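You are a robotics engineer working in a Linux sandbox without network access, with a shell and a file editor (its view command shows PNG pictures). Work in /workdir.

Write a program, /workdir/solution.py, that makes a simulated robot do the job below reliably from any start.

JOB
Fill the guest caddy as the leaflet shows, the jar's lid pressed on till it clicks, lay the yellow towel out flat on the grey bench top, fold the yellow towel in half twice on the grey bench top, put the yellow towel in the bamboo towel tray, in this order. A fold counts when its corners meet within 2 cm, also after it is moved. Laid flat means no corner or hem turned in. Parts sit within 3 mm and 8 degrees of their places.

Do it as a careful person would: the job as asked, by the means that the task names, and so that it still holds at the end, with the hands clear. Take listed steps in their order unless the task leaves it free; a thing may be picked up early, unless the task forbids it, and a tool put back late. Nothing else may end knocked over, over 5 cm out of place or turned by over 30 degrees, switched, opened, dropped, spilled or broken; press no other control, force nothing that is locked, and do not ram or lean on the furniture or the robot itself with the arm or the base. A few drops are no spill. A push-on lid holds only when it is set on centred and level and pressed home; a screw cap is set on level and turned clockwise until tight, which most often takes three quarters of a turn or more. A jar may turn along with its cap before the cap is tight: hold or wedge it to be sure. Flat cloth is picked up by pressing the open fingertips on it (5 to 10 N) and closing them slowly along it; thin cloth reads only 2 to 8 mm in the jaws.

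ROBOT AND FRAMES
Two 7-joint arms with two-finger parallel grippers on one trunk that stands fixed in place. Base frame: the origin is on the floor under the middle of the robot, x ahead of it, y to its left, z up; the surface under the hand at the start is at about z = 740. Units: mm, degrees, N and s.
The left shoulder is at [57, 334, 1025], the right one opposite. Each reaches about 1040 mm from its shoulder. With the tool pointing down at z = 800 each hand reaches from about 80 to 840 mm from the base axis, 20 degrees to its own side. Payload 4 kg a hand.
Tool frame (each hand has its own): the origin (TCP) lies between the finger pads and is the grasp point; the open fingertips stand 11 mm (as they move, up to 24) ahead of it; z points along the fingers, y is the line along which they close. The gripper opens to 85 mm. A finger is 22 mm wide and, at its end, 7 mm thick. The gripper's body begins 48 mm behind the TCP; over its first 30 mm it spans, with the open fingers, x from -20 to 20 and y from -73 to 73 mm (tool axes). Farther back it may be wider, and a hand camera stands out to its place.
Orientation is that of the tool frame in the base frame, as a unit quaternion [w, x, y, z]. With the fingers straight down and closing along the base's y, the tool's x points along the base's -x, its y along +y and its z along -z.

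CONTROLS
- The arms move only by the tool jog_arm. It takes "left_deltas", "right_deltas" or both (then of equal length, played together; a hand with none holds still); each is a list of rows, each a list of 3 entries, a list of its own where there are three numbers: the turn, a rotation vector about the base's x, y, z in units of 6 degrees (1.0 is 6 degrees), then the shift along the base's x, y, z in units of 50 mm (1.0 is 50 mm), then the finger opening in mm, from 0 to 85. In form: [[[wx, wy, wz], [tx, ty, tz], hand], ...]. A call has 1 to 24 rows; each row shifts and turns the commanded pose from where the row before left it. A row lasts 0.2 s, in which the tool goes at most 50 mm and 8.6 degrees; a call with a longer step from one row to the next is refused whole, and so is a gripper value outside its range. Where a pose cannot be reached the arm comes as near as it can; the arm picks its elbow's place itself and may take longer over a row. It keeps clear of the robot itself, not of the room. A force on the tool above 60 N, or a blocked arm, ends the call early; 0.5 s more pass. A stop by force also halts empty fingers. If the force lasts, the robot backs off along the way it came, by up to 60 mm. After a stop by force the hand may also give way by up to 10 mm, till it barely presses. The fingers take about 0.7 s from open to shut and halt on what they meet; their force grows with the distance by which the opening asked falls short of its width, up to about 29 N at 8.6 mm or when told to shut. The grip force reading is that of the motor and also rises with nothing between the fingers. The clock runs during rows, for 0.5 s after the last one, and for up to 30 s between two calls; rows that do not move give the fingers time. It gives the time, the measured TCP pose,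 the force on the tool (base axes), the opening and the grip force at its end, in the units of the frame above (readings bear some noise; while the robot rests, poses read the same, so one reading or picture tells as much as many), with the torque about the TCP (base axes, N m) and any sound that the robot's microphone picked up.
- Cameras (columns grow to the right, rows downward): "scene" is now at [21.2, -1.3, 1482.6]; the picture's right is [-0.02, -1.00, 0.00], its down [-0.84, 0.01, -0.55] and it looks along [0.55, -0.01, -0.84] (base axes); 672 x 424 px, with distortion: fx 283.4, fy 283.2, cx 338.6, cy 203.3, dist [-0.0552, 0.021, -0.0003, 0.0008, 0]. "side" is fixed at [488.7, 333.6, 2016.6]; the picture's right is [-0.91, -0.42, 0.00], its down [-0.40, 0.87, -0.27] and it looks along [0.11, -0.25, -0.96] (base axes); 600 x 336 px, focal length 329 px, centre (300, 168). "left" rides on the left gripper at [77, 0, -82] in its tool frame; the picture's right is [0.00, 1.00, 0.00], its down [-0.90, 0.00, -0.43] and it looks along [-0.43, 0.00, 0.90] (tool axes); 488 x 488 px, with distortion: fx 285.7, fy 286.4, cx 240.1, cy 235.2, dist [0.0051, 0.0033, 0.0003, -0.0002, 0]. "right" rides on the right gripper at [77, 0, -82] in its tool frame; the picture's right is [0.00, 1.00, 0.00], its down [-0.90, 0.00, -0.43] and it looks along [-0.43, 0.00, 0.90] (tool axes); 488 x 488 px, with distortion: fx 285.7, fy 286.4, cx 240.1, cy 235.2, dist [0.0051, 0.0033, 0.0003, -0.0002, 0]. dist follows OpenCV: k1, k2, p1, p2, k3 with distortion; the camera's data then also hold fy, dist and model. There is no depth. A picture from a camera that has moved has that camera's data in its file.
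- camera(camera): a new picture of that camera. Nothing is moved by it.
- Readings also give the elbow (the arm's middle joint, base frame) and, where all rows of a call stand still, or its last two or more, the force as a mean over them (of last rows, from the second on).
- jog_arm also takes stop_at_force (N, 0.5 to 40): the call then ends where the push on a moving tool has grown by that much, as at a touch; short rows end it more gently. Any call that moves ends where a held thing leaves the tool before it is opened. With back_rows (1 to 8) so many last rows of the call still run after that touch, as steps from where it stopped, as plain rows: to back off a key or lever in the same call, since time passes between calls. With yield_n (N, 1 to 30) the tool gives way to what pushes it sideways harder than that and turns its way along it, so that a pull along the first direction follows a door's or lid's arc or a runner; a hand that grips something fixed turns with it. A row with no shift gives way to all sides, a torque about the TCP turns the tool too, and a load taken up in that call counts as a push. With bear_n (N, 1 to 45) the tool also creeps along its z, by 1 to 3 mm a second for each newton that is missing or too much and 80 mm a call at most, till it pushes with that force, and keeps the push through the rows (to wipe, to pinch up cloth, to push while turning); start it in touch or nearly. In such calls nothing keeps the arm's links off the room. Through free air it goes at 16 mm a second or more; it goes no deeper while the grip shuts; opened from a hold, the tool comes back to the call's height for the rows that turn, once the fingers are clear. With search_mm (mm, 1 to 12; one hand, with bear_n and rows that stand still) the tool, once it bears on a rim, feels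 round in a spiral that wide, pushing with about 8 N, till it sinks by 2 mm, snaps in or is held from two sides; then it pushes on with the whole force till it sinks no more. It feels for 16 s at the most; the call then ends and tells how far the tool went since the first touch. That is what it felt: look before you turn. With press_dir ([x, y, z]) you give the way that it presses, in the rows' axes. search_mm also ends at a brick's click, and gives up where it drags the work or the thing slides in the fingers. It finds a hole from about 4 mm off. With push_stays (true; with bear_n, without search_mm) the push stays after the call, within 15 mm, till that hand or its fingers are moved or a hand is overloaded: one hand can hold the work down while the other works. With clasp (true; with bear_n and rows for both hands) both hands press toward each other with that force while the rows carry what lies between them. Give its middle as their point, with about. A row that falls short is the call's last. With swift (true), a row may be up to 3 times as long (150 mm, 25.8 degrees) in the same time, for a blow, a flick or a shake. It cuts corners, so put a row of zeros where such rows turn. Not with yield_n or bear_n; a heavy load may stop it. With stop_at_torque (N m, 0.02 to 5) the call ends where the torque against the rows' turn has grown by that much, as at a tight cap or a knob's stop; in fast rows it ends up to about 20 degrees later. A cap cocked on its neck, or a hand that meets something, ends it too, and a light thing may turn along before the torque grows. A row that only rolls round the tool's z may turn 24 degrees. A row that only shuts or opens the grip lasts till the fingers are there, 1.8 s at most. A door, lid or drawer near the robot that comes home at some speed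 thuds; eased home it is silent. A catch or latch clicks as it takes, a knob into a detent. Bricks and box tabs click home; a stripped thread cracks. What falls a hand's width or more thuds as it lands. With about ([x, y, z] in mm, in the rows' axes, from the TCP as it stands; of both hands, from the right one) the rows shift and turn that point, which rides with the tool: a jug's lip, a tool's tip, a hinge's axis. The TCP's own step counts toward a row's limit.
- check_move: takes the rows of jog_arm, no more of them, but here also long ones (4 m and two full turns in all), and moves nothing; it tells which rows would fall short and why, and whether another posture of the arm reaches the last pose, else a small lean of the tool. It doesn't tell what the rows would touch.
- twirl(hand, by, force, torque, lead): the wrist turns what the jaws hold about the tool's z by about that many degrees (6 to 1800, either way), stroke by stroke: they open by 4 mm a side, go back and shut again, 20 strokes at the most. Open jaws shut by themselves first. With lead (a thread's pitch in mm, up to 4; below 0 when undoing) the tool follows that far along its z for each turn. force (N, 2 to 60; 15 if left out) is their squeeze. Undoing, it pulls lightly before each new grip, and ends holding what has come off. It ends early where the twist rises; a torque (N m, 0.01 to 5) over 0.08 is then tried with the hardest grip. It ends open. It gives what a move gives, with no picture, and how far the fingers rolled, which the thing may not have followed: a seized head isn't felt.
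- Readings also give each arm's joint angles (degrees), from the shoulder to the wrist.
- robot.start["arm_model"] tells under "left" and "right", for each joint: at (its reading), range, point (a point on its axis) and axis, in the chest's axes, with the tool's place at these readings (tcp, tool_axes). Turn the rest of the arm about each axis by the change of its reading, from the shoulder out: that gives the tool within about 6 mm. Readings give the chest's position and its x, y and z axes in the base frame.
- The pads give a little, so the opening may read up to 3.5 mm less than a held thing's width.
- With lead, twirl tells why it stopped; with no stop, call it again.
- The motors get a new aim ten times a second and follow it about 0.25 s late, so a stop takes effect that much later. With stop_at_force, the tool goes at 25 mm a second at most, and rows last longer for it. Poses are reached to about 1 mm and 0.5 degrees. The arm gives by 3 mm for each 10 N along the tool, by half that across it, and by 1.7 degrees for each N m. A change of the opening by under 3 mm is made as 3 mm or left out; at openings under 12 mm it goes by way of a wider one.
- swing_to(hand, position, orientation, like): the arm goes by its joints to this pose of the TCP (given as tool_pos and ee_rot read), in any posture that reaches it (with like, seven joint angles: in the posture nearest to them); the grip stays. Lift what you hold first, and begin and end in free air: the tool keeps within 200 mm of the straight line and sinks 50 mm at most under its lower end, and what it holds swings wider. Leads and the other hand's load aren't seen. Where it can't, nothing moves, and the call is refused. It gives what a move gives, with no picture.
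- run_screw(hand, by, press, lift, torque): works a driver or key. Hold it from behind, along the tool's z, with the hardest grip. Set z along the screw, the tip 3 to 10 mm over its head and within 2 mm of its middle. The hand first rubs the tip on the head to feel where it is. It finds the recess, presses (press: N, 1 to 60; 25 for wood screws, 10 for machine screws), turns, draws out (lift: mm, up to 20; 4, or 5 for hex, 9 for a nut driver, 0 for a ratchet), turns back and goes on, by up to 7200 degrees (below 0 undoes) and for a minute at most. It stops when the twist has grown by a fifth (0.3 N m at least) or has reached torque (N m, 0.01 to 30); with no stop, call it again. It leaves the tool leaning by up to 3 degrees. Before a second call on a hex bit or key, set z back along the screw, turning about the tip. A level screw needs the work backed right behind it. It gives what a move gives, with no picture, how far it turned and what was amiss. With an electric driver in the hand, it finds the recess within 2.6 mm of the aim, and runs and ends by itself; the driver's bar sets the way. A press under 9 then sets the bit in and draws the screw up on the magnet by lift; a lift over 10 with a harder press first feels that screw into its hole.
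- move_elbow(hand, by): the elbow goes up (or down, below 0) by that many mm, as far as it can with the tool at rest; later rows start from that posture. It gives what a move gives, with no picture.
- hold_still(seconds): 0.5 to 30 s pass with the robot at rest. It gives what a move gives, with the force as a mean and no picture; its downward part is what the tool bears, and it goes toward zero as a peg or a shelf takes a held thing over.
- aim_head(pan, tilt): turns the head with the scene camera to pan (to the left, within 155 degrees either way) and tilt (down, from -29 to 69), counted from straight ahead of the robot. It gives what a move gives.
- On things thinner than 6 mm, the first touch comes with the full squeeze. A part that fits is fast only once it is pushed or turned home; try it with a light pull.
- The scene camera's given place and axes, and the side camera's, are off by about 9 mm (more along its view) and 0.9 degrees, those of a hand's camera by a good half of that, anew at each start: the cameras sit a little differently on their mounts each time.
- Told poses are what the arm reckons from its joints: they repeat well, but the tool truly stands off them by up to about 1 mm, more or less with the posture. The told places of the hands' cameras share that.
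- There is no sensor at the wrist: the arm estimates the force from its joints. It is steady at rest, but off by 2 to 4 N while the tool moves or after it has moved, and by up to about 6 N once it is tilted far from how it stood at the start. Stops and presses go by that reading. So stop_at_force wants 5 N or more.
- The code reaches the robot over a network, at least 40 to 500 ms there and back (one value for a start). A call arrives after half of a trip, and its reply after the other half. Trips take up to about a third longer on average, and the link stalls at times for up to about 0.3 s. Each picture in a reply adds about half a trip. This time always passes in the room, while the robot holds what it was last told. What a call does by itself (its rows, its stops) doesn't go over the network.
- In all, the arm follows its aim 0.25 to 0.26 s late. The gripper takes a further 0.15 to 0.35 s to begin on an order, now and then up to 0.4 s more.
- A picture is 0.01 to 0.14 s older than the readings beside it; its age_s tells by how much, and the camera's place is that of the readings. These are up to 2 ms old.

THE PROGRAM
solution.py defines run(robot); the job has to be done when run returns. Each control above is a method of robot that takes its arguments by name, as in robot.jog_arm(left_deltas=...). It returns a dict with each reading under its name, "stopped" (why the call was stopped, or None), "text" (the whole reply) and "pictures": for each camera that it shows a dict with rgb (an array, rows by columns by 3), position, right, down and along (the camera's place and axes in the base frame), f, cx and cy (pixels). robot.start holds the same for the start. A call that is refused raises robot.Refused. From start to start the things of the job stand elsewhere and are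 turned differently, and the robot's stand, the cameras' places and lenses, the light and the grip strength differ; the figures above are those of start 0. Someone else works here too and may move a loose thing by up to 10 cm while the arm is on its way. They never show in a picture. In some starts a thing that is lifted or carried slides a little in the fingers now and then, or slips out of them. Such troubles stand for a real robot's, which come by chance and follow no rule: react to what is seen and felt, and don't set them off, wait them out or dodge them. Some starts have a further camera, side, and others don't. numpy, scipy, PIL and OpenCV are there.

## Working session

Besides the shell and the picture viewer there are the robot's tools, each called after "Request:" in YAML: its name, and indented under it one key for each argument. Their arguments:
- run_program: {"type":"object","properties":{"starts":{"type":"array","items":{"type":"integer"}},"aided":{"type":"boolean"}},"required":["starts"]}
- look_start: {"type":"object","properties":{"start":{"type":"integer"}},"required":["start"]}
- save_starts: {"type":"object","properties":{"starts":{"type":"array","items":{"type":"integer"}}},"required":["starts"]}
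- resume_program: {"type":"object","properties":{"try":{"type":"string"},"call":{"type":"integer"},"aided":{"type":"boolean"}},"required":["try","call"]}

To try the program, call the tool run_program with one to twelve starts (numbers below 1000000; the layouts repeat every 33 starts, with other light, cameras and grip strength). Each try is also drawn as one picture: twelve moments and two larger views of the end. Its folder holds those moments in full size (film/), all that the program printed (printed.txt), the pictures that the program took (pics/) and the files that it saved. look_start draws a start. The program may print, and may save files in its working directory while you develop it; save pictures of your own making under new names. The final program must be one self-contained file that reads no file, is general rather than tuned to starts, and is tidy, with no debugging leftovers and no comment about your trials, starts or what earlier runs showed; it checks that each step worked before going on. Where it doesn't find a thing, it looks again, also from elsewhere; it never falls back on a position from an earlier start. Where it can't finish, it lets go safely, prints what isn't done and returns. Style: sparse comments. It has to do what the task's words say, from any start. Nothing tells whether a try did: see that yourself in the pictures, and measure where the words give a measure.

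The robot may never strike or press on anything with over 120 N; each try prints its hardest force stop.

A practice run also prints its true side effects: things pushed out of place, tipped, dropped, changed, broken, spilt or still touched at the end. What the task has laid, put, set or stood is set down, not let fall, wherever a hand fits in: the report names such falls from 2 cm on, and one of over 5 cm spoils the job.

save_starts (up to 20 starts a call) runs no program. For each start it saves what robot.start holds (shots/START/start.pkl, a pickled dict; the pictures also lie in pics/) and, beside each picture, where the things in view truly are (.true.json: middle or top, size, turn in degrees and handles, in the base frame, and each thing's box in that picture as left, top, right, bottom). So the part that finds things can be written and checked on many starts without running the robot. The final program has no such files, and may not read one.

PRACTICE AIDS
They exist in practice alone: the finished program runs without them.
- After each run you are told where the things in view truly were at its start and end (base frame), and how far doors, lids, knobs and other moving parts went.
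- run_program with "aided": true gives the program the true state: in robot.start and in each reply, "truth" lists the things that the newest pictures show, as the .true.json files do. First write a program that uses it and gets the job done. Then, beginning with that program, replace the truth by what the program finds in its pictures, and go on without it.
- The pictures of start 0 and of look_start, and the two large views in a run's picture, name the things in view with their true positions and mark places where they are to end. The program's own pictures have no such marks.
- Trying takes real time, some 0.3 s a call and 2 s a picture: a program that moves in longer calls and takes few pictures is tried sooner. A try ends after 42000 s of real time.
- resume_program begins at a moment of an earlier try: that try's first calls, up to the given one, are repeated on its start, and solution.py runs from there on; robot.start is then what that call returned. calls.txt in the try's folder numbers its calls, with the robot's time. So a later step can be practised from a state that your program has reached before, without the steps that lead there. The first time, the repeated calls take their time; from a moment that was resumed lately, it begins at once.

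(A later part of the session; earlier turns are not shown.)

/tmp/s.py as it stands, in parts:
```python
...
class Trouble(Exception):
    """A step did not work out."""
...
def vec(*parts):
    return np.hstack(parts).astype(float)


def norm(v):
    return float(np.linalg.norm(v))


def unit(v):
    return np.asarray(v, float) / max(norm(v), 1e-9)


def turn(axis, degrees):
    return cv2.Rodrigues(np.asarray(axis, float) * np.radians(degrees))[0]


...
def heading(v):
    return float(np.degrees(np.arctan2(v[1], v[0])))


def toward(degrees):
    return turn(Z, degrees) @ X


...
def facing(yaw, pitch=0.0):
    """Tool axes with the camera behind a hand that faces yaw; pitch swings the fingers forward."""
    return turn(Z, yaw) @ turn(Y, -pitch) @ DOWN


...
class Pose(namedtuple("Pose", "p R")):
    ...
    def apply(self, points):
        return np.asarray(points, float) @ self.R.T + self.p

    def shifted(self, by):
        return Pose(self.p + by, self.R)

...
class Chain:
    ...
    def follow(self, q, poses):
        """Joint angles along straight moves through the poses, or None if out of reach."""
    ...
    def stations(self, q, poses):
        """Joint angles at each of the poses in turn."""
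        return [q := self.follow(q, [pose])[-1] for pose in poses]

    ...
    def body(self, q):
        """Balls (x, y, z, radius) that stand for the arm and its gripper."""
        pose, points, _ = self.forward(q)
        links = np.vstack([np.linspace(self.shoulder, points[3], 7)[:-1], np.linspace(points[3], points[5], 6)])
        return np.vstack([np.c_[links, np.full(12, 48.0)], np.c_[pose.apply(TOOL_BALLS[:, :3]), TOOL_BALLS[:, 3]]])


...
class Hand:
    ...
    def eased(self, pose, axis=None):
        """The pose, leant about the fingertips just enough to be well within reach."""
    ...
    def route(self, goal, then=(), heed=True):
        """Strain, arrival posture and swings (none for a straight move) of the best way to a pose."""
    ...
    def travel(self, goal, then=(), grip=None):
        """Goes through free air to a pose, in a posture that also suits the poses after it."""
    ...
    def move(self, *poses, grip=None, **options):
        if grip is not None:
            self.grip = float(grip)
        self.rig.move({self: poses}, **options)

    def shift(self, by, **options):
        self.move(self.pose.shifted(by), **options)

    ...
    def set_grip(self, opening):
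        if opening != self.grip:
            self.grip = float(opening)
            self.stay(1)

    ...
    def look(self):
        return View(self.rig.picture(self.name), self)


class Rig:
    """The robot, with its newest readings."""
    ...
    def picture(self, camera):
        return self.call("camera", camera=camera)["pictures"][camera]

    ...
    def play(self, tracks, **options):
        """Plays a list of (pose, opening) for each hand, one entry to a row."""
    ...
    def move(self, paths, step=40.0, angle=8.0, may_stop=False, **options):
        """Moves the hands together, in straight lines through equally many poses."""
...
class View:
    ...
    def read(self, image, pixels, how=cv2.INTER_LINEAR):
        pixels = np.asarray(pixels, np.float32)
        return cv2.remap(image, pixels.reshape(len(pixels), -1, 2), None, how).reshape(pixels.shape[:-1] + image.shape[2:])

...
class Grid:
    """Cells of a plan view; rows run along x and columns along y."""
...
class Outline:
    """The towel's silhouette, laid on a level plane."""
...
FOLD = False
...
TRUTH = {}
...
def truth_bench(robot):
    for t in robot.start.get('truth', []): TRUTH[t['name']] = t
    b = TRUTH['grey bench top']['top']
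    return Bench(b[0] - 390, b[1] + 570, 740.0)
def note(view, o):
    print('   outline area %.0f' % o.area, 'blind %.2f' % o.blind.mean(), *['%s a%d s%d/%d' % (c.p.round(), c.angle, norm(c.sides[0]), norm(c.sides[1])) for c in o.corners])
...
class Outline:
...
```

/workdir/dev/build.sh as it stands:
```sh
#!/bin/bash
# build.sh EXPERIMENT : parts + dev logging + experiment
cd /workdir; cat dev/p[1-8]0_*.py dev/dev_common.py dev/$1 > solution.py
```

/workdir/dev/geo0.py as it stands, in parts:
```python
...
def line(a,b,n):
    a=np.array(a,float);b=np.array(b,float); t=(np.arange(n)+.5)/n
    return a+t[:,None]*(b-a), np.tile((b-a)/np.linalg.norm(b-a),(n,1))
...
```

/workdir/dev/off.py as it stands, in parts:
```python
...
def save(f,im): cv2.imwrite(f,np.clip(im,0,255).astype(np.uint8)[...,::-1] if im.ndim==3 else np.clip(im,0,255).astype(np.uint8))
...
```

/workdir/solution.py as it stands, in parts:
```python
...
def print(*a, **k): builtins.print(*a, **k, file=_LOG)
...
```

View /workdir/v/a.png

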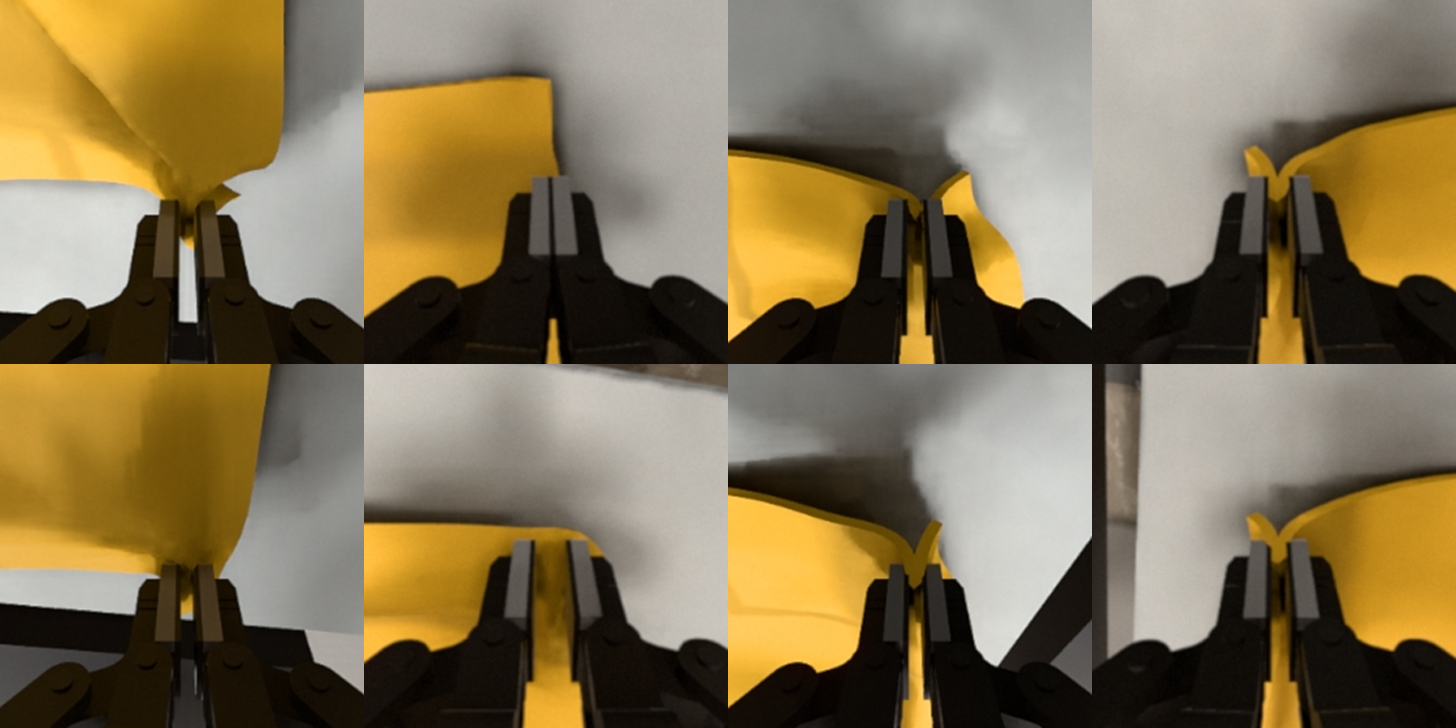

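```bash
cd /workdir; cp dev/p50_towel.py dev/old_p50.py; cat > dev/p50_towel.py <<'E'


# ---------------------------------------------------------------- handling the towel

RIDGE = 31.0
LEANS = {0: 0, 18: 1.5, -18: 1.5}
Spot = namedtuple("Spot", "p height along")
Pinch = namedtuple("Pinch", "p along thickness opening dip", defaults=(3.0, 52.0, 0.0))


def hem_pinch(corner, along, across, **manner):
    """A pinch that closes along a hem, with its outer finger on the corner."""
    return Pinch(corner + RIDGE * along + 11 * across, heading(along), **manner)


class Hold:
    """A pinch, with the side that the hand faces and its lean about the closing line."""

    def __init__(self, hand, pinch, twist, lean):
        self.hand, self.pinch, self.twist, self.lean = hand, pinch, twist, lean
        self.down = self.pose(Spot(pinch.p, pinch.thickness + 2, pinch.along), level=True)
        if pinch.dip:
            tilt = turn(toward(pinch.along + 90), -np.degrees(pinch.dip / (pinch.opening + 7)))
            self.down = Pose(self.down.apply([0, 0, 24]) - 24 * tilt @ self.down.R[:, 2] - pinch.dip / 2 * Z, tilt @ self.down.R)

    def pose(self, spot, level=False):
        """The tool's pose with the pinched cloth at a spot."""
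        R = facing(spot.along + self.twist, self.lean)
        tips = vec(spot.p, self.hand.rig.bench.z + spot.height)
        pose = self.hand.eased(Pose(tips - 24 * R[:, 2], R), R[:, 1] if level else None)
        return pose.shifted(Z * (11 * abs(pose.R[2, 0]) + 25 * abs(pose.R[2, 1])))

    @property
    def place(self):
        return self.hand.pose.apply([0, 0, 24])[:2]


class TowelWork:
    def __init__(self, rig, lane):
        self.rig, self.bench, self.lane = rig, rig.bench, lane
        self.holds = {}

    def at(self, x, y):
        return vec(self.bench.front + x, self.bench.middle + y)

    def park(self, hand):
        place = vec(self.bench.front + 170, self.bench.middle + hand.side * 360, self.bench.z + 280)
        hand.travel(hand.eased(Pose(place, facing(hand.side * 80))))

    def survey(self, hand, centre, yaw, height=430):
        eye = vec(centre, self.bench.z + height) - 15 * toward(yaw)
        hand.travel(hand.eased(Pose(eye, facing(yaw, -8))))
        view = hand.look()
        outline = Outline([view], self.bench, self.bench.z + 3)
        note(view, outline)
        return outline

    def plan(self, pinches, path):
        """Holds for the pinches that let the hands follow the path, which gives the spots for a hold."""
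        @functools.cache
        def option(hand, twist, lean):
            if hand not in pinches:
                hold, q = self.holds[hand], hand.joints
                poses = [hand.pose, hand.pose, *map(hold.pose, path(hold))]
                strain = min(hand.strain(hand.chain.follow(q, poses)), 9)
            else:
                hold = Hold(hand, pinches[hand], twist, lean)
                poses = [hold.down.shifted(80 * Z), hold.down, *map(hold.pose, path(hold))]
                strain, q, _ = hand.route(poses[0], poses[1:], heed=len(pinches) == 1)
            return strain, hold, poses, strain < 10 and [hand.chain.body(q) for q in hand.chain.stations(q, poses)]

        hands = [hand for hand in self.rig.hands[::-1] if hand in pinches or hand in self.holds]
        choices = itertools.product(*[[((twist, lean), LEANS[lean]) for twist in (90, -90) for lean in LEANS]
                                      if hand in pinches else [((0, 0), 0)] for hand in hands])
        best, chosen = np.inf, None
        for choice in sorted(choices, key=lambda choice: sum(cost for _, cost in choice)):
            cost = sum(cost for _, cost in choice)
            if cost >= best:
                break
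            options = [option(hand, *manner) for hand, (manner, _) in zip(hands, choice)]
            if all(bodies for *_, bodies in options):
                gap = min(map(apart, options[0][3], options[1][3])) if len(hands) == 2 else np.inf
                cost += sum(strain for strain, *_ in options) + max(0, 30 - gap) / 5
                if gap > 12 and cost < best:
                    best, chosen = cost, [(hold, poses) for _, hold, poses, _ in options if hold.hand in pinches]
        if chosen is None:
            raise Trouble("the towel cannot be taken there")
        print('   plan', round(best, 1), [(h.hand.name, int(h.twist), h.lean) for h, _ in chosen])
        return chosen

    def pinch(self, pinches, path, force=8):
        chosen = self.plan(pinches, path)
        for hold, poses in chosen:
            hold.hand.travel(poses[0], poses[1:], grip=hold.pinch.opening)
            self.holds[hold.hand] = hold
        self.rig.move({hold.hand: [hold.down] for hold, _ in chosen}, step=25)
        for attempt in range(3):
            self.rig.play({hand: [(hand.pose, pinch.opening * t) for t in (1, *np.linspace(1, 0, 8)[1:], 0)] for hand, pinch in pinches.items()},
                      bear_n=force, press_dir=[0, 0, -1])
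            pinches = {hand: pinch for hand, pinch in pinches.items() if hand.opening < 2.2}
            if not pinches: return
            for hand, pinch in pinches.items():
                hand.shift(15*Z); hand.set_grip(pinch.opening); hand.shift(-14*Z)
        raise Trouble("the pinch caught no cloth")

    def carry(self, path, part=slice(None), step=35, **options):
        self.rig.move({hand: [hold.pose(spot) for spot in path(hold)[part]] for hand, hold in self.holds.items()},
                      step=step, **options)

    def release(self, *hands, opening=30):
        self.rig.play({hand: [(hand.pose, opening)] for hand in hands})
        self.rig.move({hand: [hand.pose.shifted(90 * Z)] for hand in hands})
        for hand in hands:
            self.holds.pop(hand, None)

    def fold(self, pinches, across, reach, height):
        def path(hold):
            return [Spot(hold.pinch.p + t * reach * across, height + reach * lift, hold.pinch.along)
                    for t, lift in ((0.08, 0.12), (0.38, 0.38), (0.58, 0.38), (0.9, 0.1), (1, 0))]
        self.pinch(pinches, path)
        self.carry(path, slice(3), step=25)
        self.rig.picture("scene")
        self.carry(path, slice(3, None), step=20)
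        self.rig.picture("scene")
        for hand in pinches: self.rig.picture(hand.name)
        self.release(*pinches)
E
cat > dev/x5.py <<'E'
def nearest(o,p): return min(o.corners,key=lambda c:norm(c.p-p)+abs(c.angle-90))
def corners(): return np.array(TRUTH['yellow towel']['own_corners'],float)[:,:2]
@guarded
def run(robot):
    V=int(os.environ.get('V') or os.getcwd().split('/')[-1][:3])%4
    print('variant',V)
    rig=Rig(robot); b=rig.bench=truth_bench(robot); L,R=rig.hands
    w=TowelWork(rig,b.middle-170)
    c=np.array([[685,-29],[714,-322],[324,-359],[295,-66.]])
    u=unit(c[2]-c[3]); v=unit(c[0]-c[3])
    if V<2: w.fold({L:hem_pinch(c[3],u,v),R:hem_pinch(c[2],-u,v)},v,392-22-[10,35][V],[16,35][V])
    else: w.fold({L:hem_pinch(c[3],v,u),R:hem_pinch(c[2],v,-u)},v,392-62-[0,15][V-2],[16,35][V-2])
    w.park(L)
    o=w.survey(R,w.at(390,-165),-75,330); rig.picture('scene'); d=corners()
    print('FOLD1',V,d[3]-d[0],d[2]-c[1],TRUTH['yellow towel']['top_z'])
    far=(d[3]+d[0])/2; near=nearest(o,far-196*v).p
    if 'V' in os.environ: far=c[0]; near=far-196*v
    print(far,near)
    if V==0: P={R:hem_pinch(far,u,-v,thickness=6),L:hem_pinch(near+25*v,u,v,thickness=6)}
    if V==1: P={R:hem_pinch(far,u,-v,thickness=6,opening=64),L:Pinch(near+20*v+RIDGE*u,heading(v),6,60,4)}
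    if V==2: P={R:Pinch(far+24*u-14*v,heading(u),6,58,6),L:Pinch(near+20*v+RIDGE*u,heading(v),6,60,0)}
    if V==3: P={R:hem_pinch(far,-v,u,thickness=6),L:Pinch(near+20*v+14*u,heading(v),6,60,4)}
    w.fold(P,u,294-[62,62,62,40][V],28)
    w.park(L)
    o=w.survey(R,w.at(390,-240),-75,250); rig.picture('scene'); d=corners()
    print('FOLD2',V,d-d[1],TRUTH['yellow towel']['top_z'])
E
dev/build.sh x5.py; for v in 0 1 2 3; do cat solution.py dev/fake3.py > /tmp/s.py; V=$v N=11 python3 dev/mock.py 11 /tmp/s.py 2>&1 | grep -E "plan|!!!|Trouble|Error|FOLD" | cut -c1-200; done; cat dev/fake3.py
```

```text
   plan 1.4 [('right', 90, 0), ('left', 90, 0)]
FOLD1 0 [ 44. -24.] [-225.  130.] 801.0
   plan 7.0 [('right', 90, 0), ('left', 90, 18)]
   !!!!! ARMS 20
FOLD2 0 [[  98.   93.]
   plan 1.4 [('right', 90, 0), ('left', 90, 0)]
FOLD1 1 [ 44. -24.] [-225.  130.] 801.0
   plan 3.5 [('right', -90, 0), ('left', 90, -18)]
FOLD2 1 [[  98.   93.]
   plan 1.7 [('right', -90, 0), ('left', 90, 0)]
FOLD1 2 [ 44. -24.] [-225.  130.] 801.0
   plan 4.3 [('right', -90, 0), ('left', 90, -18)]
FOLD2 2 [[  98.   93.]
   plan 1.7 [('right', -90, 0), ('left', 90, 0)]
FOLD1 3 [ 44. -24.] [-225.  130.] 801.0
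   plan 5.4 [('right', 90, -18), ('left', 90, -18)]
FOLD2 3 [[  98.   93.]
_seq=[[(340,-205,60)],[(170,0,-100)],[(310,-105,188)],[(70,-15,-45),(70,-315,45),(470,-15,-135),(470,-315,135)],[(270,-15,-45),(270,-315,45),(470,-15,-135),(470,-315,135)],[(0,0,0)]]
class Outline:
    def __init__(s,v,b,z):
        s.corners=[Corner(vec(b.front+x,b.middle+y),toward(a)[:2],90,[X,X]) for x,y,a in _seq.pop(0)]; s.area=120000; s.blind=np.zeros(1); s.middle=np.zeros(2)
SHOW_TOWEL=False
```

Request:
resume_program:
  try: "008_start11"
  call: 46
  aided: true

```text
start 11: the program ran to its end; ended at 142 s after 16 calls; force stops 0; side effects: none; picture: runs/010_start11/film.png
truly, at the start (base frame, mm): walnut guest caddy middle [614.0, 190.0, 753.0], turned -112.0 degrees; green shampoo bottle middle [730.0, 430.0, 786.0], turned -86.0 degrees; yellow conditioner bottle middle [723.0, 519.0, 786.0], turned -86.0 degrees; blue shower gel bottle middle [733.0, 385.0, 786.0], turned -86.0 degrees; pink body milk bottle middle [727.0, 475.0, 786.0], turned -86.0 degrees; cotton pad jar middle [655.0, 494.0, 769.0], turned -86.0 degrees; white tumbler middle [662.0, 399.0, 785.0], turned -86.0 degrees; guest soap dish middle [523.0, 472.0, 754.0], turned -86.0 degrees; lavender soap bar middle [588.0, 484.0, 758.0], turned -86.0 degrees; wooden jar lid middle [592.0, 394.0, 754.0], turned -86.0 degrees; yellow towel middle [622.0, -98.0, 762.0], its own corners [[636.0, 6.0, 743.0], [538.0, -87.0, 754.0], [489.0, -192.0, 744.0], [680.0, -18.0, 766.0]], 25% lying open; grey bench top top [600.0, -10.0, 740.0], turned -90.0 degrees; bamboo towel tray top [630.0, -450.0, 746.0], turned -90.0 degrees; cream toiletries tray middle [624.0, 442.0, 746.0],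 turned -86.0 degrees
truly, at the end (base frame, mm): walnut guest caddy middle [614.0, 190.0, 753.0], turned -112.0 degrees; green shampoo bottle middle [730.0, 430.0, 786.0], turned -86.0 degrees; yellow conditioner bottle middle [723.0, 519.0, 786.0], turned -86.0 degrees; blue shower gel bottle middle [733.0, 385.0, 786.0], turned -86.0 degrees; pink body milk bottle middle [727.0, 475.0, 786.0], turned -86.0 degrees; cotton pad jar middle [655.0, 494.0, 769.0], turned -86.0 degrees; white tumbler middle [662.0, 399.0, 785.0], turned -86.0 degrees; guest soap dish middle [523.0, 472.0, 754.0], turned -86.0 degrees; lavender soap bar middle [588.0, 484.0, 758.0], turned -86.0 degrees; wooden jar lid middle [592.0, 394.0, 754.0], turned -86.0 degrees; yellow towel middle [606.0, -181.0, 747.0], its own corners [[671.0, -24.0, 746.0], [705.0, -318.0, 743.0], [660.0, -325.0, 758.0], [647.0, -34.0, 776.0]], 47% lying open; grey bench top top [600.0, -10.0, 740.0], turned -90.0 degrees; bamboo towel tray top [630.0, -450.0, 746.0], turned -90.0 degrees; cream toiletries tray middle [624.0, 442.0, 746.0], turned -86.0 degrees; bamboo towel tray middle [630.0, -450.0, 754.0], turned -90.0 degrees
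ne 731, in pinch
    chosen = self.plan(pinches, path)
  File "solution.py", line 726, in plan
    raise Trouble("the towel cannot be taken there")
<run_path>.Trouble: the towel cannot be taken there
```

Request:
resume_program:
  try: "008_start11"
  call: 46
  aided: true

```text
start 11: the program ran to its end; ended at 142 s after 16 calls; force stops 0; side effects: none; picture: runs/011_start11/film.png
truly, at the start (base frame, mm): walnut guest caddy middle [614.0, 190.0, 753.0], turned -112.0 degrees; green shampoo bottle middle [730.0, 430.0, 786.0], turned -86.0 degrees; yellow conditioner bottle middle [723.0, 519.0, 786.0], turned -86.0 degrees; blue shower gel bottle middle [733.0, 385.0, 786.0], turned -86.0 degrees; pink body milk bottle middle [727.0, 475.0, 786.0], turned -86.0 degrees; cotton pad jar middle [655.0, 494.0, 769.0], turned -86.0 degrees; white tumbler middle [662.0, 399.0, 785.0], turned -86.0 degrees; guest soap dish middle [523.0, 472.0, 754.0], turned -86.0 degrees; lavender soap bar middle [588.0, 484.0, 758.0], turned -86.0 degrees; wooden jar lid middle [592.0, 394.0, 754.0], turned -86.0 degrees; yellow towel middle [622.0, -98.0, 762.0], its own corners [[636.0, 6.0, 743.0], [538.0, -87.0, 754.0], [489.0, -192.0, 744.0], [680.0, -18.0, 766.0]], 25% lying open; grey bench top top [600.0, -10.0, 740.0], turned -90.0 degrees; bamboo towel tray top [630.0, -450.0, 746.0], turned -90.0 degrees; cream toiletries tray middle [624.0, 442.0, 746.0], turned -86.0 degrees
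truly, at the end (base frame, mm): walnut guest caddy middle [614.0, 190.0, 753.0], turned -112.0 degrees; green shampoo bottle middle [730.0, 430.0, 786.0], turned -86.0 degrees; yellow conditioner bottle middle [723.0, 519.0, 786.0], turned -86.0 degrees; blue shower gel bottle middle [733.0, 385.0, 786.0], turned -86.0 degrees; pink body milk bottle middle [727.0, 475.0, 786.0], turned -86.0 degrees; cotton pad jar middle [655.0, 494.0, 769.0], turned -86.0 degrees; white tumbler middle [662.0, 399.0, 785.0], turned -86.0 degrees; guest soap dish middle [523.0, 472.0, 754.0], turned -86.0 degrees; lavender soap bar middle [588.0, 484.0, 758.0], turned -86.0 degrees; wooden jar lid middle [592.0, 394.0, 754.0], turned -86.0 degrees; yellow towel middle [600.0, -182.0, 748.0], its own corners [[671.0, -23.0, 744.0], [700.0, -318.0, 743.0], [653.0, -328.0, 758.0], [620.0, -35.0, 760.0]], 48% lying open; grey bench top top [600.0, -10.0, 740.0], turned -90.0 degrees; bamboo towel tray top [630.0, -450.0, 746.0], turned -90.0 degrees; cream toiletries tray middle [624.0, 442.0, 746.0], turned -86.0 degrees; bamboo towel tray middle [630.0, -450.0, 754.0], turned -90.0 degrees
ne 731, in pinch
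    chosen = self.plan(pinches, path)
  File "solution.py", line 726, in plan
    raise Trouble("the towel cannot be taken there")
<run_path>.Trouble: the towel cannot be taken there
```

```bash
cd /workdir; for d in runs/01*; do echo $d; head -n 1 $d/log.txt; grep -A3 -E "FOLD2" $d/log.txt | cut -c1-150; grep -E "FOLD1|bear_n|stopped|ELBOW|Trouble|camera scene|outline" $d/log.txt | sed -e 's/j\[[^]]*\]//g' -e "s/{'bear_n.*-1\]}//" | cut -c1-200; done
```

```text
runs/010_start11
wall clock 1798578479.1459386
#4 jog_a t=125.5 w=125  l [327.6 -75.8 767.7]  F[ 2.4 -1.6  7.4] o6.5 r [ 354.6 -345.   767.6]  F[-0.8  0.5 10.5] o5.5  
#6 camera scene ('[[671, -23, 743], [700, -319, 743], [535, -339, 861], [503, -43, 863]]', 0.52, 893.0)
#8 camera scene ('[[676, -24, 746], [707, -318, 743], [668, -327, 749], [636, -31, 751]]', 0.48, 770.0)
   outline area 48910 blind 0.28 [674. -32.] a88 s178/208 [495. -49.] a88 s264/178
#16 camera scene ('[[671, -24, 746], [705, -318, 743], [660, -325, 758], [647, -34, 776]]', 0.47, 776.0)
FOLD1 2 [-24. -10.] [-54.  -3.] 776.0
    raise Trouble("the towel cannot be taken there")
<run_path>.Trouble: the towel cannot be taken there
runs/011_start11
wall clock 1798578774.27474
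#4 jog_a t=125.5 w=115  l [327.6 -75.8 767.7]  F[ 2.4 -1.6  7.4] o6.5 r [ 354.6 -345.   767.6]  F[-0.8  0.5 10.5] o5.5  
#6 camera scene ('[[671, -23, 743], [700, -319, 743], [527, -340, 875], [495, -44, 877]]', 0.52, 906.0)
#8 camera scene ('[[671, -23, 744], [700, -319, 743], [658, -328, 760], [626, -33, 761]]', 0.48, 789.0)
   outline area 50235 blind 0.28 [ 666. -364.] a87 s22/15 [673. -31.] a86 s182/213 [491. -48.] a86 s279/182
#16 camera scene ('[[671, -23, 744], [700, -318, 743], [653, -328, 758], [620, -35, 760]]', 0.48, 780.0)
FOLD1 3 [-51. -12.] [-61.  -6.] 780.0
    raise Trouble("the towel cannot be taken there")
<run_path>.Trouble: the towel cannot be taken there
```

```bash
cd /workdir; ls runs/010_start11/pics runs/011_start11/pics | grep png | tr '\n' ' '; python3 - <<'E'
import cv2,numpy as np,glob
rows=[]
for r in ('010','011'):
    fs=sorted(glob.glob(f'/workdir/runs/{r}_start11/pics/*.png'))
    fs=[f for f in fs if not f.split('/')[-1].startswith('000')][-6:]
    ims=[]
    for f in fs[1:]:
        im=cv2.imread(f)
        im=im[80:280,320:520] if 'scene' in f else im[40:400,60:420]
        ims.append(cv2.resize(im,(320,320),interpolation=cv2.INTER_CUBIC))
    rows.append(np.hstack(ims))
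cv2.imwrite('/workdir/v/a.png',np.vstack(rows))
E
```

```text
064_scene.png 072_scene.png 074_scene.png 075_left.png 076_right.png 082_right.png 083_scene.png 064_scene.png 072_scene.png 074_scene.png 075_left.png 076_right.png 082_right.png 083_scene.png 
```

View /workdir/v/a.png

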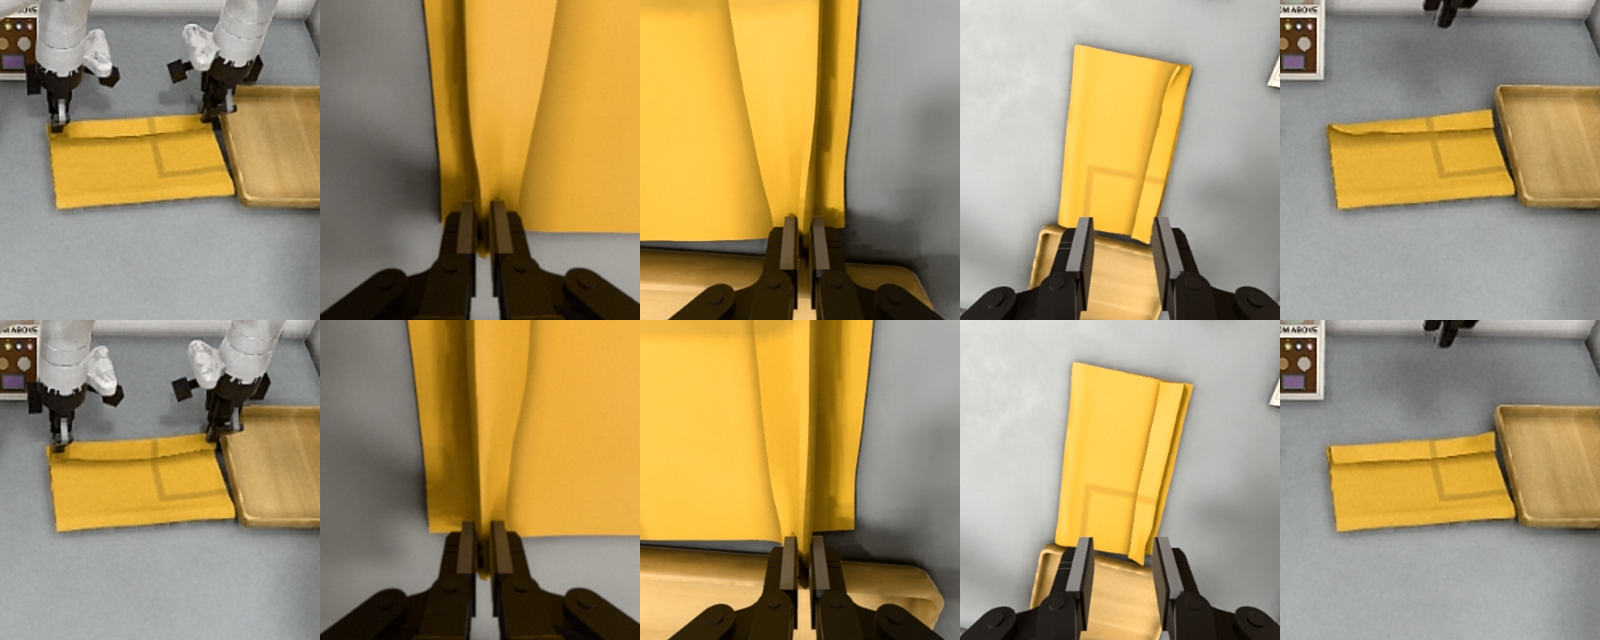

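```bash
cd /workdir; python3 - <<'E'
s=open('dev/p50_towel.py').read()
s=s.replace("LEANS = {0: 0, 18: 1.5, -18: 1.5}","LEANS = {0: 0, 16: 1, -16: 1, 30: 2.5, -30: 2.5}")
open('dev/p50_towel.py','w').write(s)
s=open('dev/x5.py').read()
a=s.index("    if V==0: P="); b=s.index("    w.park(L)\n    o=w.survey(R,w.at(390,-240)")
s=s[:a]+"""    if V==0: P={R:hem_pinch(far,-v,u,thickness=6),L:Pinch(near+20*v+12*u,heading(v),6,56,4)}
    if V==1: P={R:Pinch(far-24*v+12*u,heading(-v),6,58,6),L:Pinch(near+20*v+12*u,heading(v),6,56,0)}
    w.fold(P,u,294-24-[10,35][V],[22,40][V])
"""+s[b:]
open('dev/x5.py','w').write(s)
E
dev/build.sh x5.py; for v in 0 1; do cat solution.py dev/fake3.py > /tmp/s.py; V=$v N=11 python3 dev/mock.py 11 /tmp/s.py 2>&1 | grep -E "plan|!!!|Trouble|Error|FOLD" | cut -c1-200; done
```

```text
   plan 1.4 [('right', 90, 16), ('left', 90, 0)]
FOLD1 0 [ 44. -24.] [-225.  130.] 801.0
   plan 4.9 [('right', 90, -16), ('left', 90, -16)]
FOLD2 0 [[  98.   93.]
   plan 1.4 [('right', 90, 16), ('left', 90, 0)]
FOLD1 1 [ 44. -24.] [-225.  130.] 801.0
   plan 3.4 [('right', 90, 0), ('left', 90, -30)]
FOLD2 1 [[  98.   93.]
```

Request:
resume_program:
  try: "008_start11"
  call: 46
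  aided: true

```text
start 11: the program ran to its end; ended at 128 s after 5 calls; force stops 0; side effects: guest towel is still touched; picture: runs/012_start11/film.png
truly, at the start (base frame, mm): walnut guest caddy middle [614.0, 190.0, 753.0], turned -112.0 degrees; green shampoo bottle middle [730.0, 430.0, 786.0], turned -86.0 degrees; yellow conditioner bottle middle [723.0, 519.0, 786.0], turned -86.0 degrees; blue shower gel bottle middle [733.0, 385.0, 786.0], turned -86.0 degrees; pink body milk bottle middle [727.0, 475.0, 786.0], turned -86.0 degrees; cotton pad jar middle [655.0, 494.0, 769.0], turned -86.0 degrees; white tumbler middle [662.0, 399.0, 785.0], turned -86.0 degrees; guest soap dish middle [523.0, 472.0, 754.0], turned -86.0 degrees; lavender soap bar middle [588.0, 484.0, 758.0], turned -86.0 degrees; wooden jar lid middle [592.0, 394.0, 754.0], turned -86.0 degrees; yellow towel middle [622.0, -98.0, 762.0], its own corners [[636.0, 6.0, 743.0], [538.0, -87.0, 754.0], [489.0, -192.0, 744.0], [680.0, -18.0, 766.0]], 25% lying open; grey bench top top [600.0, -10.0, 740.0], turned -90.0 degrees; bamboo towel tray top [630.0, -450.0, 746.0], turned -90.0 degrees; cream toiletries tray middle [624.0, 442.0, 746.0], turned -86.0 degrees
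truly, at the end (base frame, mm): walnut guest caddy middle [614.0, 190.0, 753.0], turned -112.0 degrees; green shampoo bottle middle [730.0, 430.0, 786.0], turned -86.0 degrees; yellow conditioner bottle middle [723.0, 519.0, 786.0], turned -86.0 degrees; blue shower gel bottle middle [733.0, 385.0, 786.0], turned -86.0 degrees; pink body milk bottle middle [727.0, 475.0, 786.0], turned -86.0 degrees; cotton pad jar middle [655.0, 494.0, 769.0], turned -86.0 degrees; white tumbler middle [662.0, 399.0, 785.0], turned -86.0 degrees; guest soap dish middle [523.0, 472.0, 754.0], turned -86.0 degrees; lavender soap bar middle [588.0, 484.0, 758.0], turned -86.0 degrees; wooden jar lid middle [592.0, 394.0, 754.0], turned -86.0 degrees; yellow towel middle [496.0, -196.0, 743.0], its own corners [[677.0, -24.0, 743.0], [688.0, -308.0, 743.0], [319.0, -339.0, 743.0], [287.0, -85.0, 749.0]], 96% lying open; grey bench top top [600.0, -10.0, 740.0], turned -90.0 degrees; bamboo towel tray top [630.0, -450.0, 746.0], turned -90.0 degrees; bamboo towel tray middle [630.0, -450.0, 754.0], turned -90.0 degrees
^^^^
  File "solution.py", line 431, in move
    raise Trouble(self.stopped)
<run_path>.Trouble: stopped in row 1 (left hand): the held thing left the tool; the commanded pose is now the measured one
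```

```bash
cd /workdir; cat > dev/lg.sh <<'E'
#!/bin/bash
# lg.sh RUNDIR [regex] : short view of a log
grep -E "${2:-FOLD|bear_n|stopped|ELBOW|Trouble|Error|camera scene|outline|plan}" $1/log.txt | sed -e 's/j\[[^]]*\]//g' -e "s/{'bear_n.*-1\]}//" -e 's/  */ /g' | cut -c1-${3:-200}
E
chmod +x dev/lg.sh; cat > dev/strip.py <<'E'
import cv2,numpy as np,glob,sys
# strip.py cols rundir first last : pictures of a run in one sheet
cols=int(sys.argv[1]); fs=[f for f in sorted(glob.glob(sys.argv[2]+'/pics/*.png')) if not f.split('/')[-1].startswith('000')][int(sys.argv[3]):int(sys.argv[4]) or None]
ims=[]
for f in fs:
    im=cv2.imread(f); im=im[50:290,300:540] if 'scene' in f else im[30:400,60:430]
    im=cv2.resize(im,(300,300),interpolation=cv2.INTER_CUBIC); cv2.putText(im,f.split('/')[-1][:-4],(3,12),0,.45,(0,0,255)); ims.append(im)
while len(ims)%cols: ims.append(ims[0]*0)
cv2.imwrite('/workdir/v/a.png',np.vstack([np.hstack(ims[i:i+cols]) for i in range(0,len(ims),cols)]))
E
dev/lg.sh runs/012_start11; grep -A3 FOLD2 runs/012_start11/log.txt; python3 dev/strip.py 6 runs/012_start11 1 0
```

```text
 plan 1.0 [('right', 90, 16), ('left', 90, 0)]
#4 jog_a t=126.2 w=163 l [309.8 -98.1 768.5] F[ 2.7 -1.8 7.7] o0.0 r [ 338.4 -323.9 769.1] F[-0.9 2.7 8.4] o7.7 
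#5 jog_a t=127.7 w=179 l [309.7 -95.2 778.9] F[-0.8 -1.3 0.1] o0.0 stopped in row 1 (left hand): the held thing left the tool; the commanded pose is now the measured one 
 raise Trouble(self.stopped)
<run_path>.Trouble: stopped in row 1 (left hand): the held thing left the tool; the commanded pose is now the measured oneTraceback (most recent call last):
  File "/workdir/dev/strip.py", line 9, in <module>
    cv2.imwrite('/workdir/v/a.png',np.vstack([np.hstack(ims[i:i+cols]) for i in range(0,len(ims),cols)]))
                                   ~~~~~~~~~^^^^^^^^^^^^^^^^^^^^^^^^^^^^^^^^^^^^^^^^^^^^^^^^^^^^^^^^^^^^
    return _nx.concatenate(arrs, 0, dtype=dtype, casting=casting)
           ~~~~~~~~~~~~~~~^^^^^^^^^^^^^^^^^^^^^^^^^^^^^^^^^^^^^^^
ValueError: need at least one array to concatenate
```

View /workdir/v/a.png

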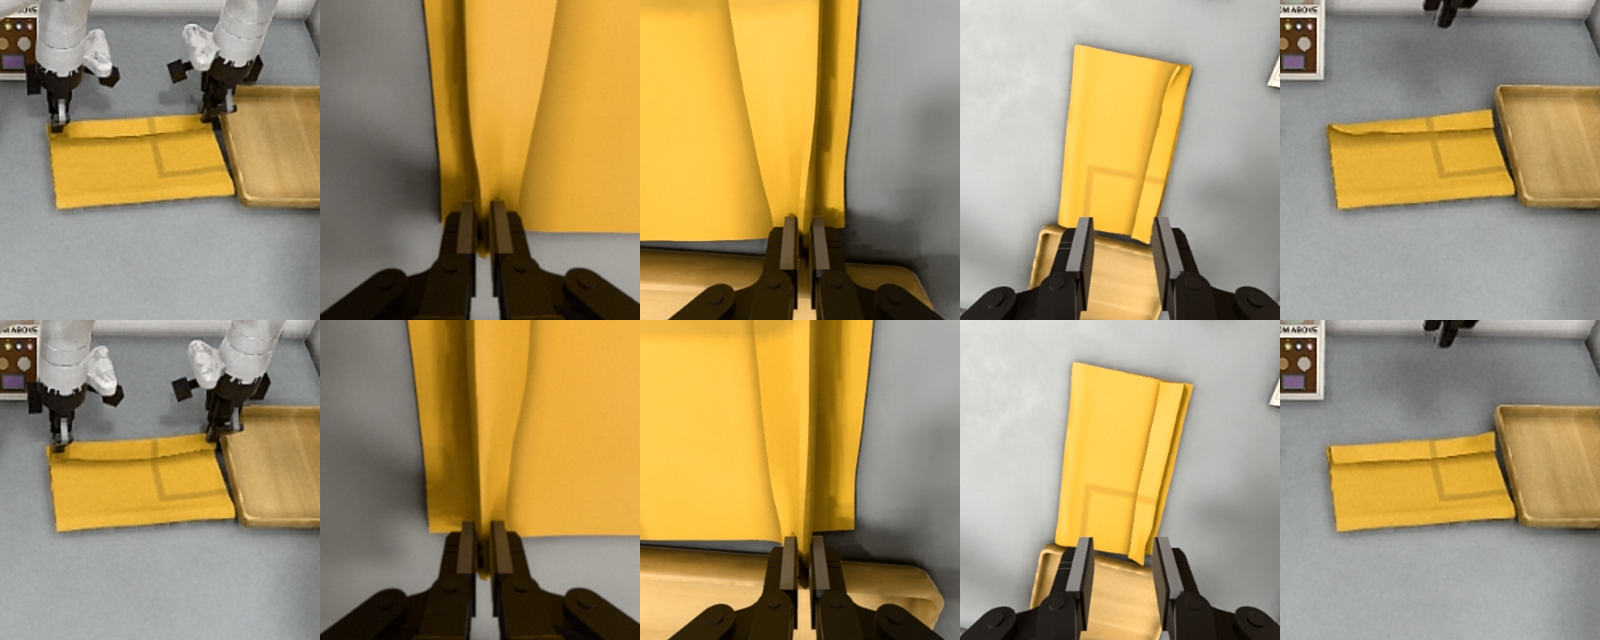

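```bash
cd /workdir; python3 - <<'E'
s=open('dev/p50_towel.py').read()
a=s.index("        for attempt in range(3):"); b=s.index("    def carry(")
s=s[:a]+"""        for attempt in range(3):
            # The hand follows its outer finger in, so that the inner one keeps the rest of the towel in place.
            steps = np.linspace(0, 1, 8)
            self.rig.play({hand: [(hand.pose.shifted(toward(pinch.along) * went * (pinch.opening / 2 - 4)), pinch.opening * (1 - shut))
                                  for went, shut in zip([0, *steps, 1], [*steps, 1, 1])] for hand, pinch in pinches.items()},
                          bear_n=force, press_dir=[0, 0, -1])
            pinches = {hand: pinch for hand, pinch in pinches.items() if hand.opening < 2.2}
            if not pinches: return
            for hand, pinch in pinches.items():
                hand.set_grip(10); hand.shift(15*Z); hand.move(self.holds[hand].down.shifted(15*Z),grip=pinch.opening); hand.move(self.holds[hand].down)
        raise Trouble("the pinch caught no cloth")

"""+s[b:]
s=s.replace("""            return [Spot(hold.pinch.p + t * reach * across, height + reach * lift, hold.pinch.along)
                    for t, lift in ((0.08, 0.12), (0.38, 0.38), (0.58, 0.38), (0.9, 0.1), (1, 0))]""","""            return [Spot(hold.pinch.p + t * reach * across + slack * toward(hold.pinch.along)[:2], height + reach * lift, hold.pinch.along)
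                    for t, lift, slack in ((0.08, 0.12, 12), (0.38, 0.38, 6), (0.58, 0.38, 6), (0.9, 0.1, 5), (1, 0, 4))]""")
s=s.replace("LEANS = {0: 0, 16: 1, -16: 1, 30: 2.5, -30: 2.5}","LEANS = {0: 0, 16: 1.6, -16: 1.6, 30: 3, -30: 3}")
open('dev/p50_towel.py','w').write(s)
s=open('dev/x5.py').read()
s=s.replace("[:3])%4","[:3])%2^1")
open('dev/x5.py','w').write(s)
E
dev/build.sh x5.py; for v in 0 1; do cat solution.py dev/fake3.py > /tmp/s.py; V=$v N=11 python3 dev/mock.py 11 /tmp/s.py 2>&1 | grep -E "plan|!!!|Trouble|Error|FOLD" | cut -c1-200; done
```

```text
   plan 1.4 [('right', 90, 0), ('left', 90, 0)]
FOLD1 1 [ 44. -24.] [-225.  130.] 801.0
   plan 5.9 [('right', 90, -16), ('left', 90, -30)]
   !!!!! ARMS 18
FOLD2 1 [[  98.   93.]
   plan 1.4 [('right', 90, 0), ('left', 90, 0)]
FOLD1 0 [ 44. -24.] [-225.  130.] 801.0
   plan 7.6 [('right', 90, -16), ('left', 90, -30)]
   !!!!! ARMS 13
FOLD2 0 [[  98.   93.]
```

Request:
resume_program:
  try: "008_start11"
  call: 46
  aided: true

```text
start 11: the program ran to its end; ended at 132 s after 12 calls; force stops 0; side effects: none; picture: runs/013_start11/film.png
truly, at the start (base frame, mm): walnut guest caddy middle [614.0, 190.0, 753.0], turned -112.0 degrees; green shampoo bottle middle [730.0, 430.0, 786.0], turned -86.0 degrees; yellow conditioner bottle middle [723.0, 519.0, 786.0], turned -86.0 degrees; blue shower gel bottle middle [733.0, 385.0, 786.0], turned -86.0 degrees; pink body milk bottle middle [727.0, 475.0, 786.0], turned -86.0 degrees; cotton pad jar middle [655.0, 494.0, 769.0], turned -86.0 degrees; white tumbler middle [662.0, 399.0, 785.0], turned -86.0 degrees; guest soap dish middle [523.0, 472.0, 754.0], turned -86.0 degrees; lavender soap bar middle [588.0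, 484.0, 758.0], turned -86.0 degrees; wooden jar lid middle [592.0, 394.0, 754.0], turned -86.0 degrees; yellow towel middle [622.0, -98.0, 762.0], its own corners [[636.0, 6.0, 743.0], [538.0, -87.0, 754.0], [489.0, -192.0, 744.0], [680.0, -18.0, 766.0]], 25% lying open; grey bench top top [600.0, -10.0, 740.0], turned -90.0 degrees; bamboo towel tray top [630.0, -450.0, 746.0], turned -90.0 degrees; cream toiletries tray middle [624.0, 442.0, 746.0], turned -86.0 degrees
truly, at the end (base frame, mm): walnut guest caddy middle [614.0, 190.0, 753.0], turned -112.0 degrees; green shampoo bottle middle [730.0, 430.0, 786.0], turned -86.0 degrees; yellow conditioner bottle middle [723.0, 519.0, 786.0], turned -86.0 degrees; blue shower gel bottle middle [733.0, 385.0, 786.0], turned -86.0 degrees; pink body milk bottle middle [727.0, 475.0, 786.0], turned -86.0 degrees; cotton pad jar middle [655.0, 494.0, 769.0], turned -86.0 degrees; white tumbler middle [662.0, 399.0, 785.0], turned -86.0 degrees; guest soap dish middle [523.0, 472.0, 754.0], turned -86.0 degrees; lavender soap bar middle [588.0, 484.0, 758.0], turned -86.0 degrees; wooden jar lid middle [592.0, 394.0, 754.0], turned -86.0 degrees; yellow towel middle [630.0, -189.0, 748.0], its own corners [[691.0, -36.0, 743.0], [697.0, -320.0, 742.0], [674.0, -320.0, 760.0], [654.0, -49.0, 758.0]], 44% lying open; grey bench top top [600.0, -10.0, 740.0], turned -90.0 degrees; bamboo towel tray top [630.0, -450.0, 746.0], turned -90.0 degrees; bamboo towel tray middle [630.0, -450.0, 754.0], turned -90.0 degrees; guest caddy leaflet middle [890.0, 190.0, 873.0], turned -90.0 degrees
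^^^^^^^^^^^^^^^^
  File "solution.py", line 434, in move
    raise Trouble(f"the {hand.name} hand fell short of {path[-1].p.round()}")
<run_path>.Trouble: the left hand fell short of [659. -93. 878.]
```

```bash
cd /workdir; dev/lg.sh runs/013_start11; grep -A3 FOLD2 runs/013_start11/log.txt; python3 dev/strip.py 6 runs/013_start11 1 0
```

```text
 plan 1.1 [('right', 90, 0), ('left', 90, 0)]
#4 jog_a t=119.7 w=47 l [ 311.3 -117.1 767.5] F[0.8 0.4 8.2] o4.3 r [ 331.4 -305.7 767.6] F[ 0.3 -3.8 9.8] o4.1 
#6 camera scene ('[[682, -25, 743], [688, -308, 743], [526, -297, 868], [501, -81, 874]]', 0.49, 906.0)
#8 camera scene ('[[687, -24, 744], [696, -304, 742], [676, -293, 752], [648, -61, 754]]', 0.44, 777.0)
 ELBOW? left predicted [ 28. 70. -40. 22. 35. 86. 134.] step 4.4
 raise Trouble(f"the {hand.name} hand fell short of {path[-1].p.round()}")
<run_path>.Trouble: the left hand fell short of [659. -93. 878.]
```

View /workdir/v/a.png

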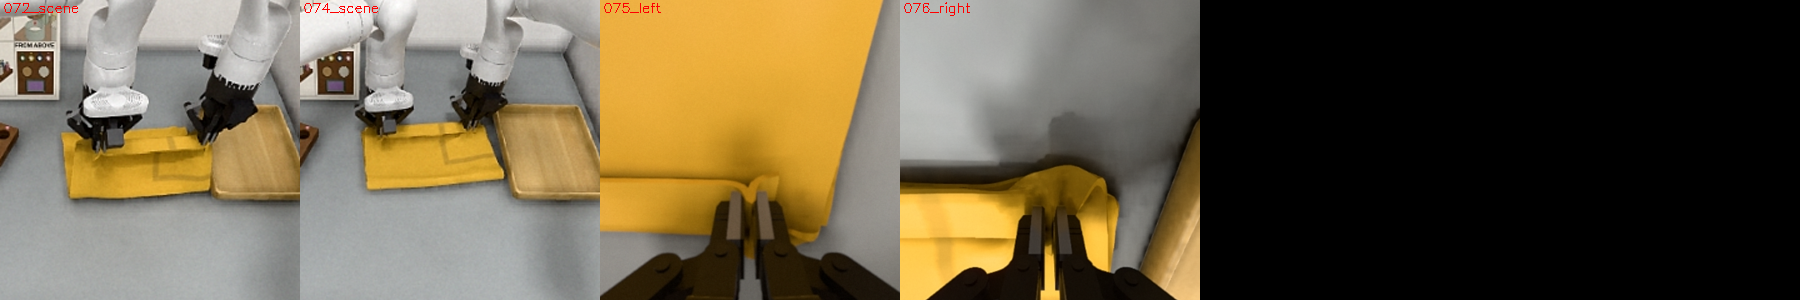

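```bash
cd /workdir; for r in 010 011 013; do dev/lg.sh runs/${r}_start11 "^#(5|6|7|8|1[12]) " 230; done; python3 - <<'E'
exec(open('/workdir/dev/off.py').read())
ims=[]
for f,z in (('runs/011_start11/pics/082_right.png',762),('runs/010_start11/pics/082_right.png',762)):
    v=view(f,30); g=Grid(470,700,-370,0,0.5); im=v.plan(g,z)[0]
    im=im[...,1]; im=(im-cv2.GaussianBlur(im,(0,0),25))*6+128
    ims.append(im[::-1,::-1])
save('/workdir/v/a.png',np.hstack(ims))
E
```

```text
#5 jog_a t=128.4 w=161 l [516.6 -54.6 901.9] F[ 1.2 -0.6 2.8] o6.0 r [ 542.5 -326.9 902.1] F[-1.7 -0.5 -1.5] o5.5 
#6 camera scene ('[[671, -23, 743], [700, -319, 743], [535, -339, 861], [503, -43, 863]]', 0.52, 893.0)
#7 jog_a t=131.6 w=199 l [655.2 -42.2 780.1] F[ 0.4 -0.9 3.3] o6.0 r [ 683.3 -314.1 780.1] F[ 0.2 -1. 0.9] o5.5 
#8 camera scene ('[[676, -24, 746], [707, -318, 743], [668, -327, 749], [636, -31, 751]]', 0.48, 770.0)
#11 jog_a t=133.9 w=235 l [655.1 -42.1 780. ] F[ 0.3 -1.1 2. ] o30.0 r [ 683. -314.1 780.4] F[ 0.3 -1.2 0.1] o30.5 
#12 jog_a t=135.2 w=244 l [655.5 -42.7 869.1] F[ 1.1 -2.2 1.7] o30.0 r [ 682.6 -314.4 869.7] F[ 1. -1.5 -1. ] o30.5 
#5 jog_a t=128.4 w=149 l [509. -55.5 915.4] F[ 1.1 -0.9 3.1] o6.0 r [ 534.6 -328.1 915.5] F[-1.8 -0.5 -2. ] o5.5 
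#6 camera scene ('[[671, -23, 743], [700, -319, 743], [527, -340, 875], [495, -44, 877]]', 0.52, 906.0)
#7 jog_a t=131.3 w=182 l [639.8 -44.8 799. ] F[ 1. -1.6 2.6] o6.0 r [ 668.1 -315.3 799.3] F[ 0. -1.4 -0.3] o5.5 
#8 camera scene ('[[671, -23, 744], [700, -319, 743], [658, -328, 760], [626, -33, 761]]', 0.48, 789.0)
#11 jog_a t=133.6 w=209 l [639.8 -44.5 799.2] F[ 1.2 -1. 2.4] o30.0 r [ 667.7 -315.6 799.4] F[-0.1 -1.6 -0.3] o30.5 
#12 jog_a t=134.9 w=216 l [640. -44.9 888.7] F[0.9 0.6 0.6] o30.0 r [ 667.9 -315.9 888.9] F[-0.3 -1. -2.1] o30.5 
#5 jog_a t=122.9 w=72 l [513.9 -91.6 914.2] F[ 2.7 -17.1 2. ] o4.3 r [ 536.7 -290. 912.5] F[-1.7 14.6 0.2] o4.3 
#6 camera scene ('[[682, -25, 743], [688, -308, 743], [526, -297, 868], [501, -81, 874]]', 0.49, 906.0)
#7 jog_a t=126.0 w=98 l [664.2 -74.3 784.6] F[ 4.5 -23.9 0.3] o4.3 r [ 690. -276.3 781.8] F[-4.5 21.5 2.1] o4.3 
#8 camera scene ('[[687, -24, 744], [696, -304, 742], [676, -293, 752], [648, -61, 754]]', 0.44, 777.0)
#11 jog_a t=130.2 w=140 l [658.8 -93.2 787.9] F[ 2.2 -2. 3.5] o30.5 r [ 691.6 -300. 781.1] F[-1.2 -0.5 -0.6] o30.0 {'left hand out of reach, approached as far as the arm can': 'row 1 (row 1: the arm is stretched; short by 0.0 mm a
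#12 jog_a t=131.6 w=147 l [669.9 -54.8 869.4] F[ 1.4 -0.1 2.9] o30.5 r [ 691.9 -299.9 870.9] F[ 0.9 -1.3 -0.3] o30.0 
```

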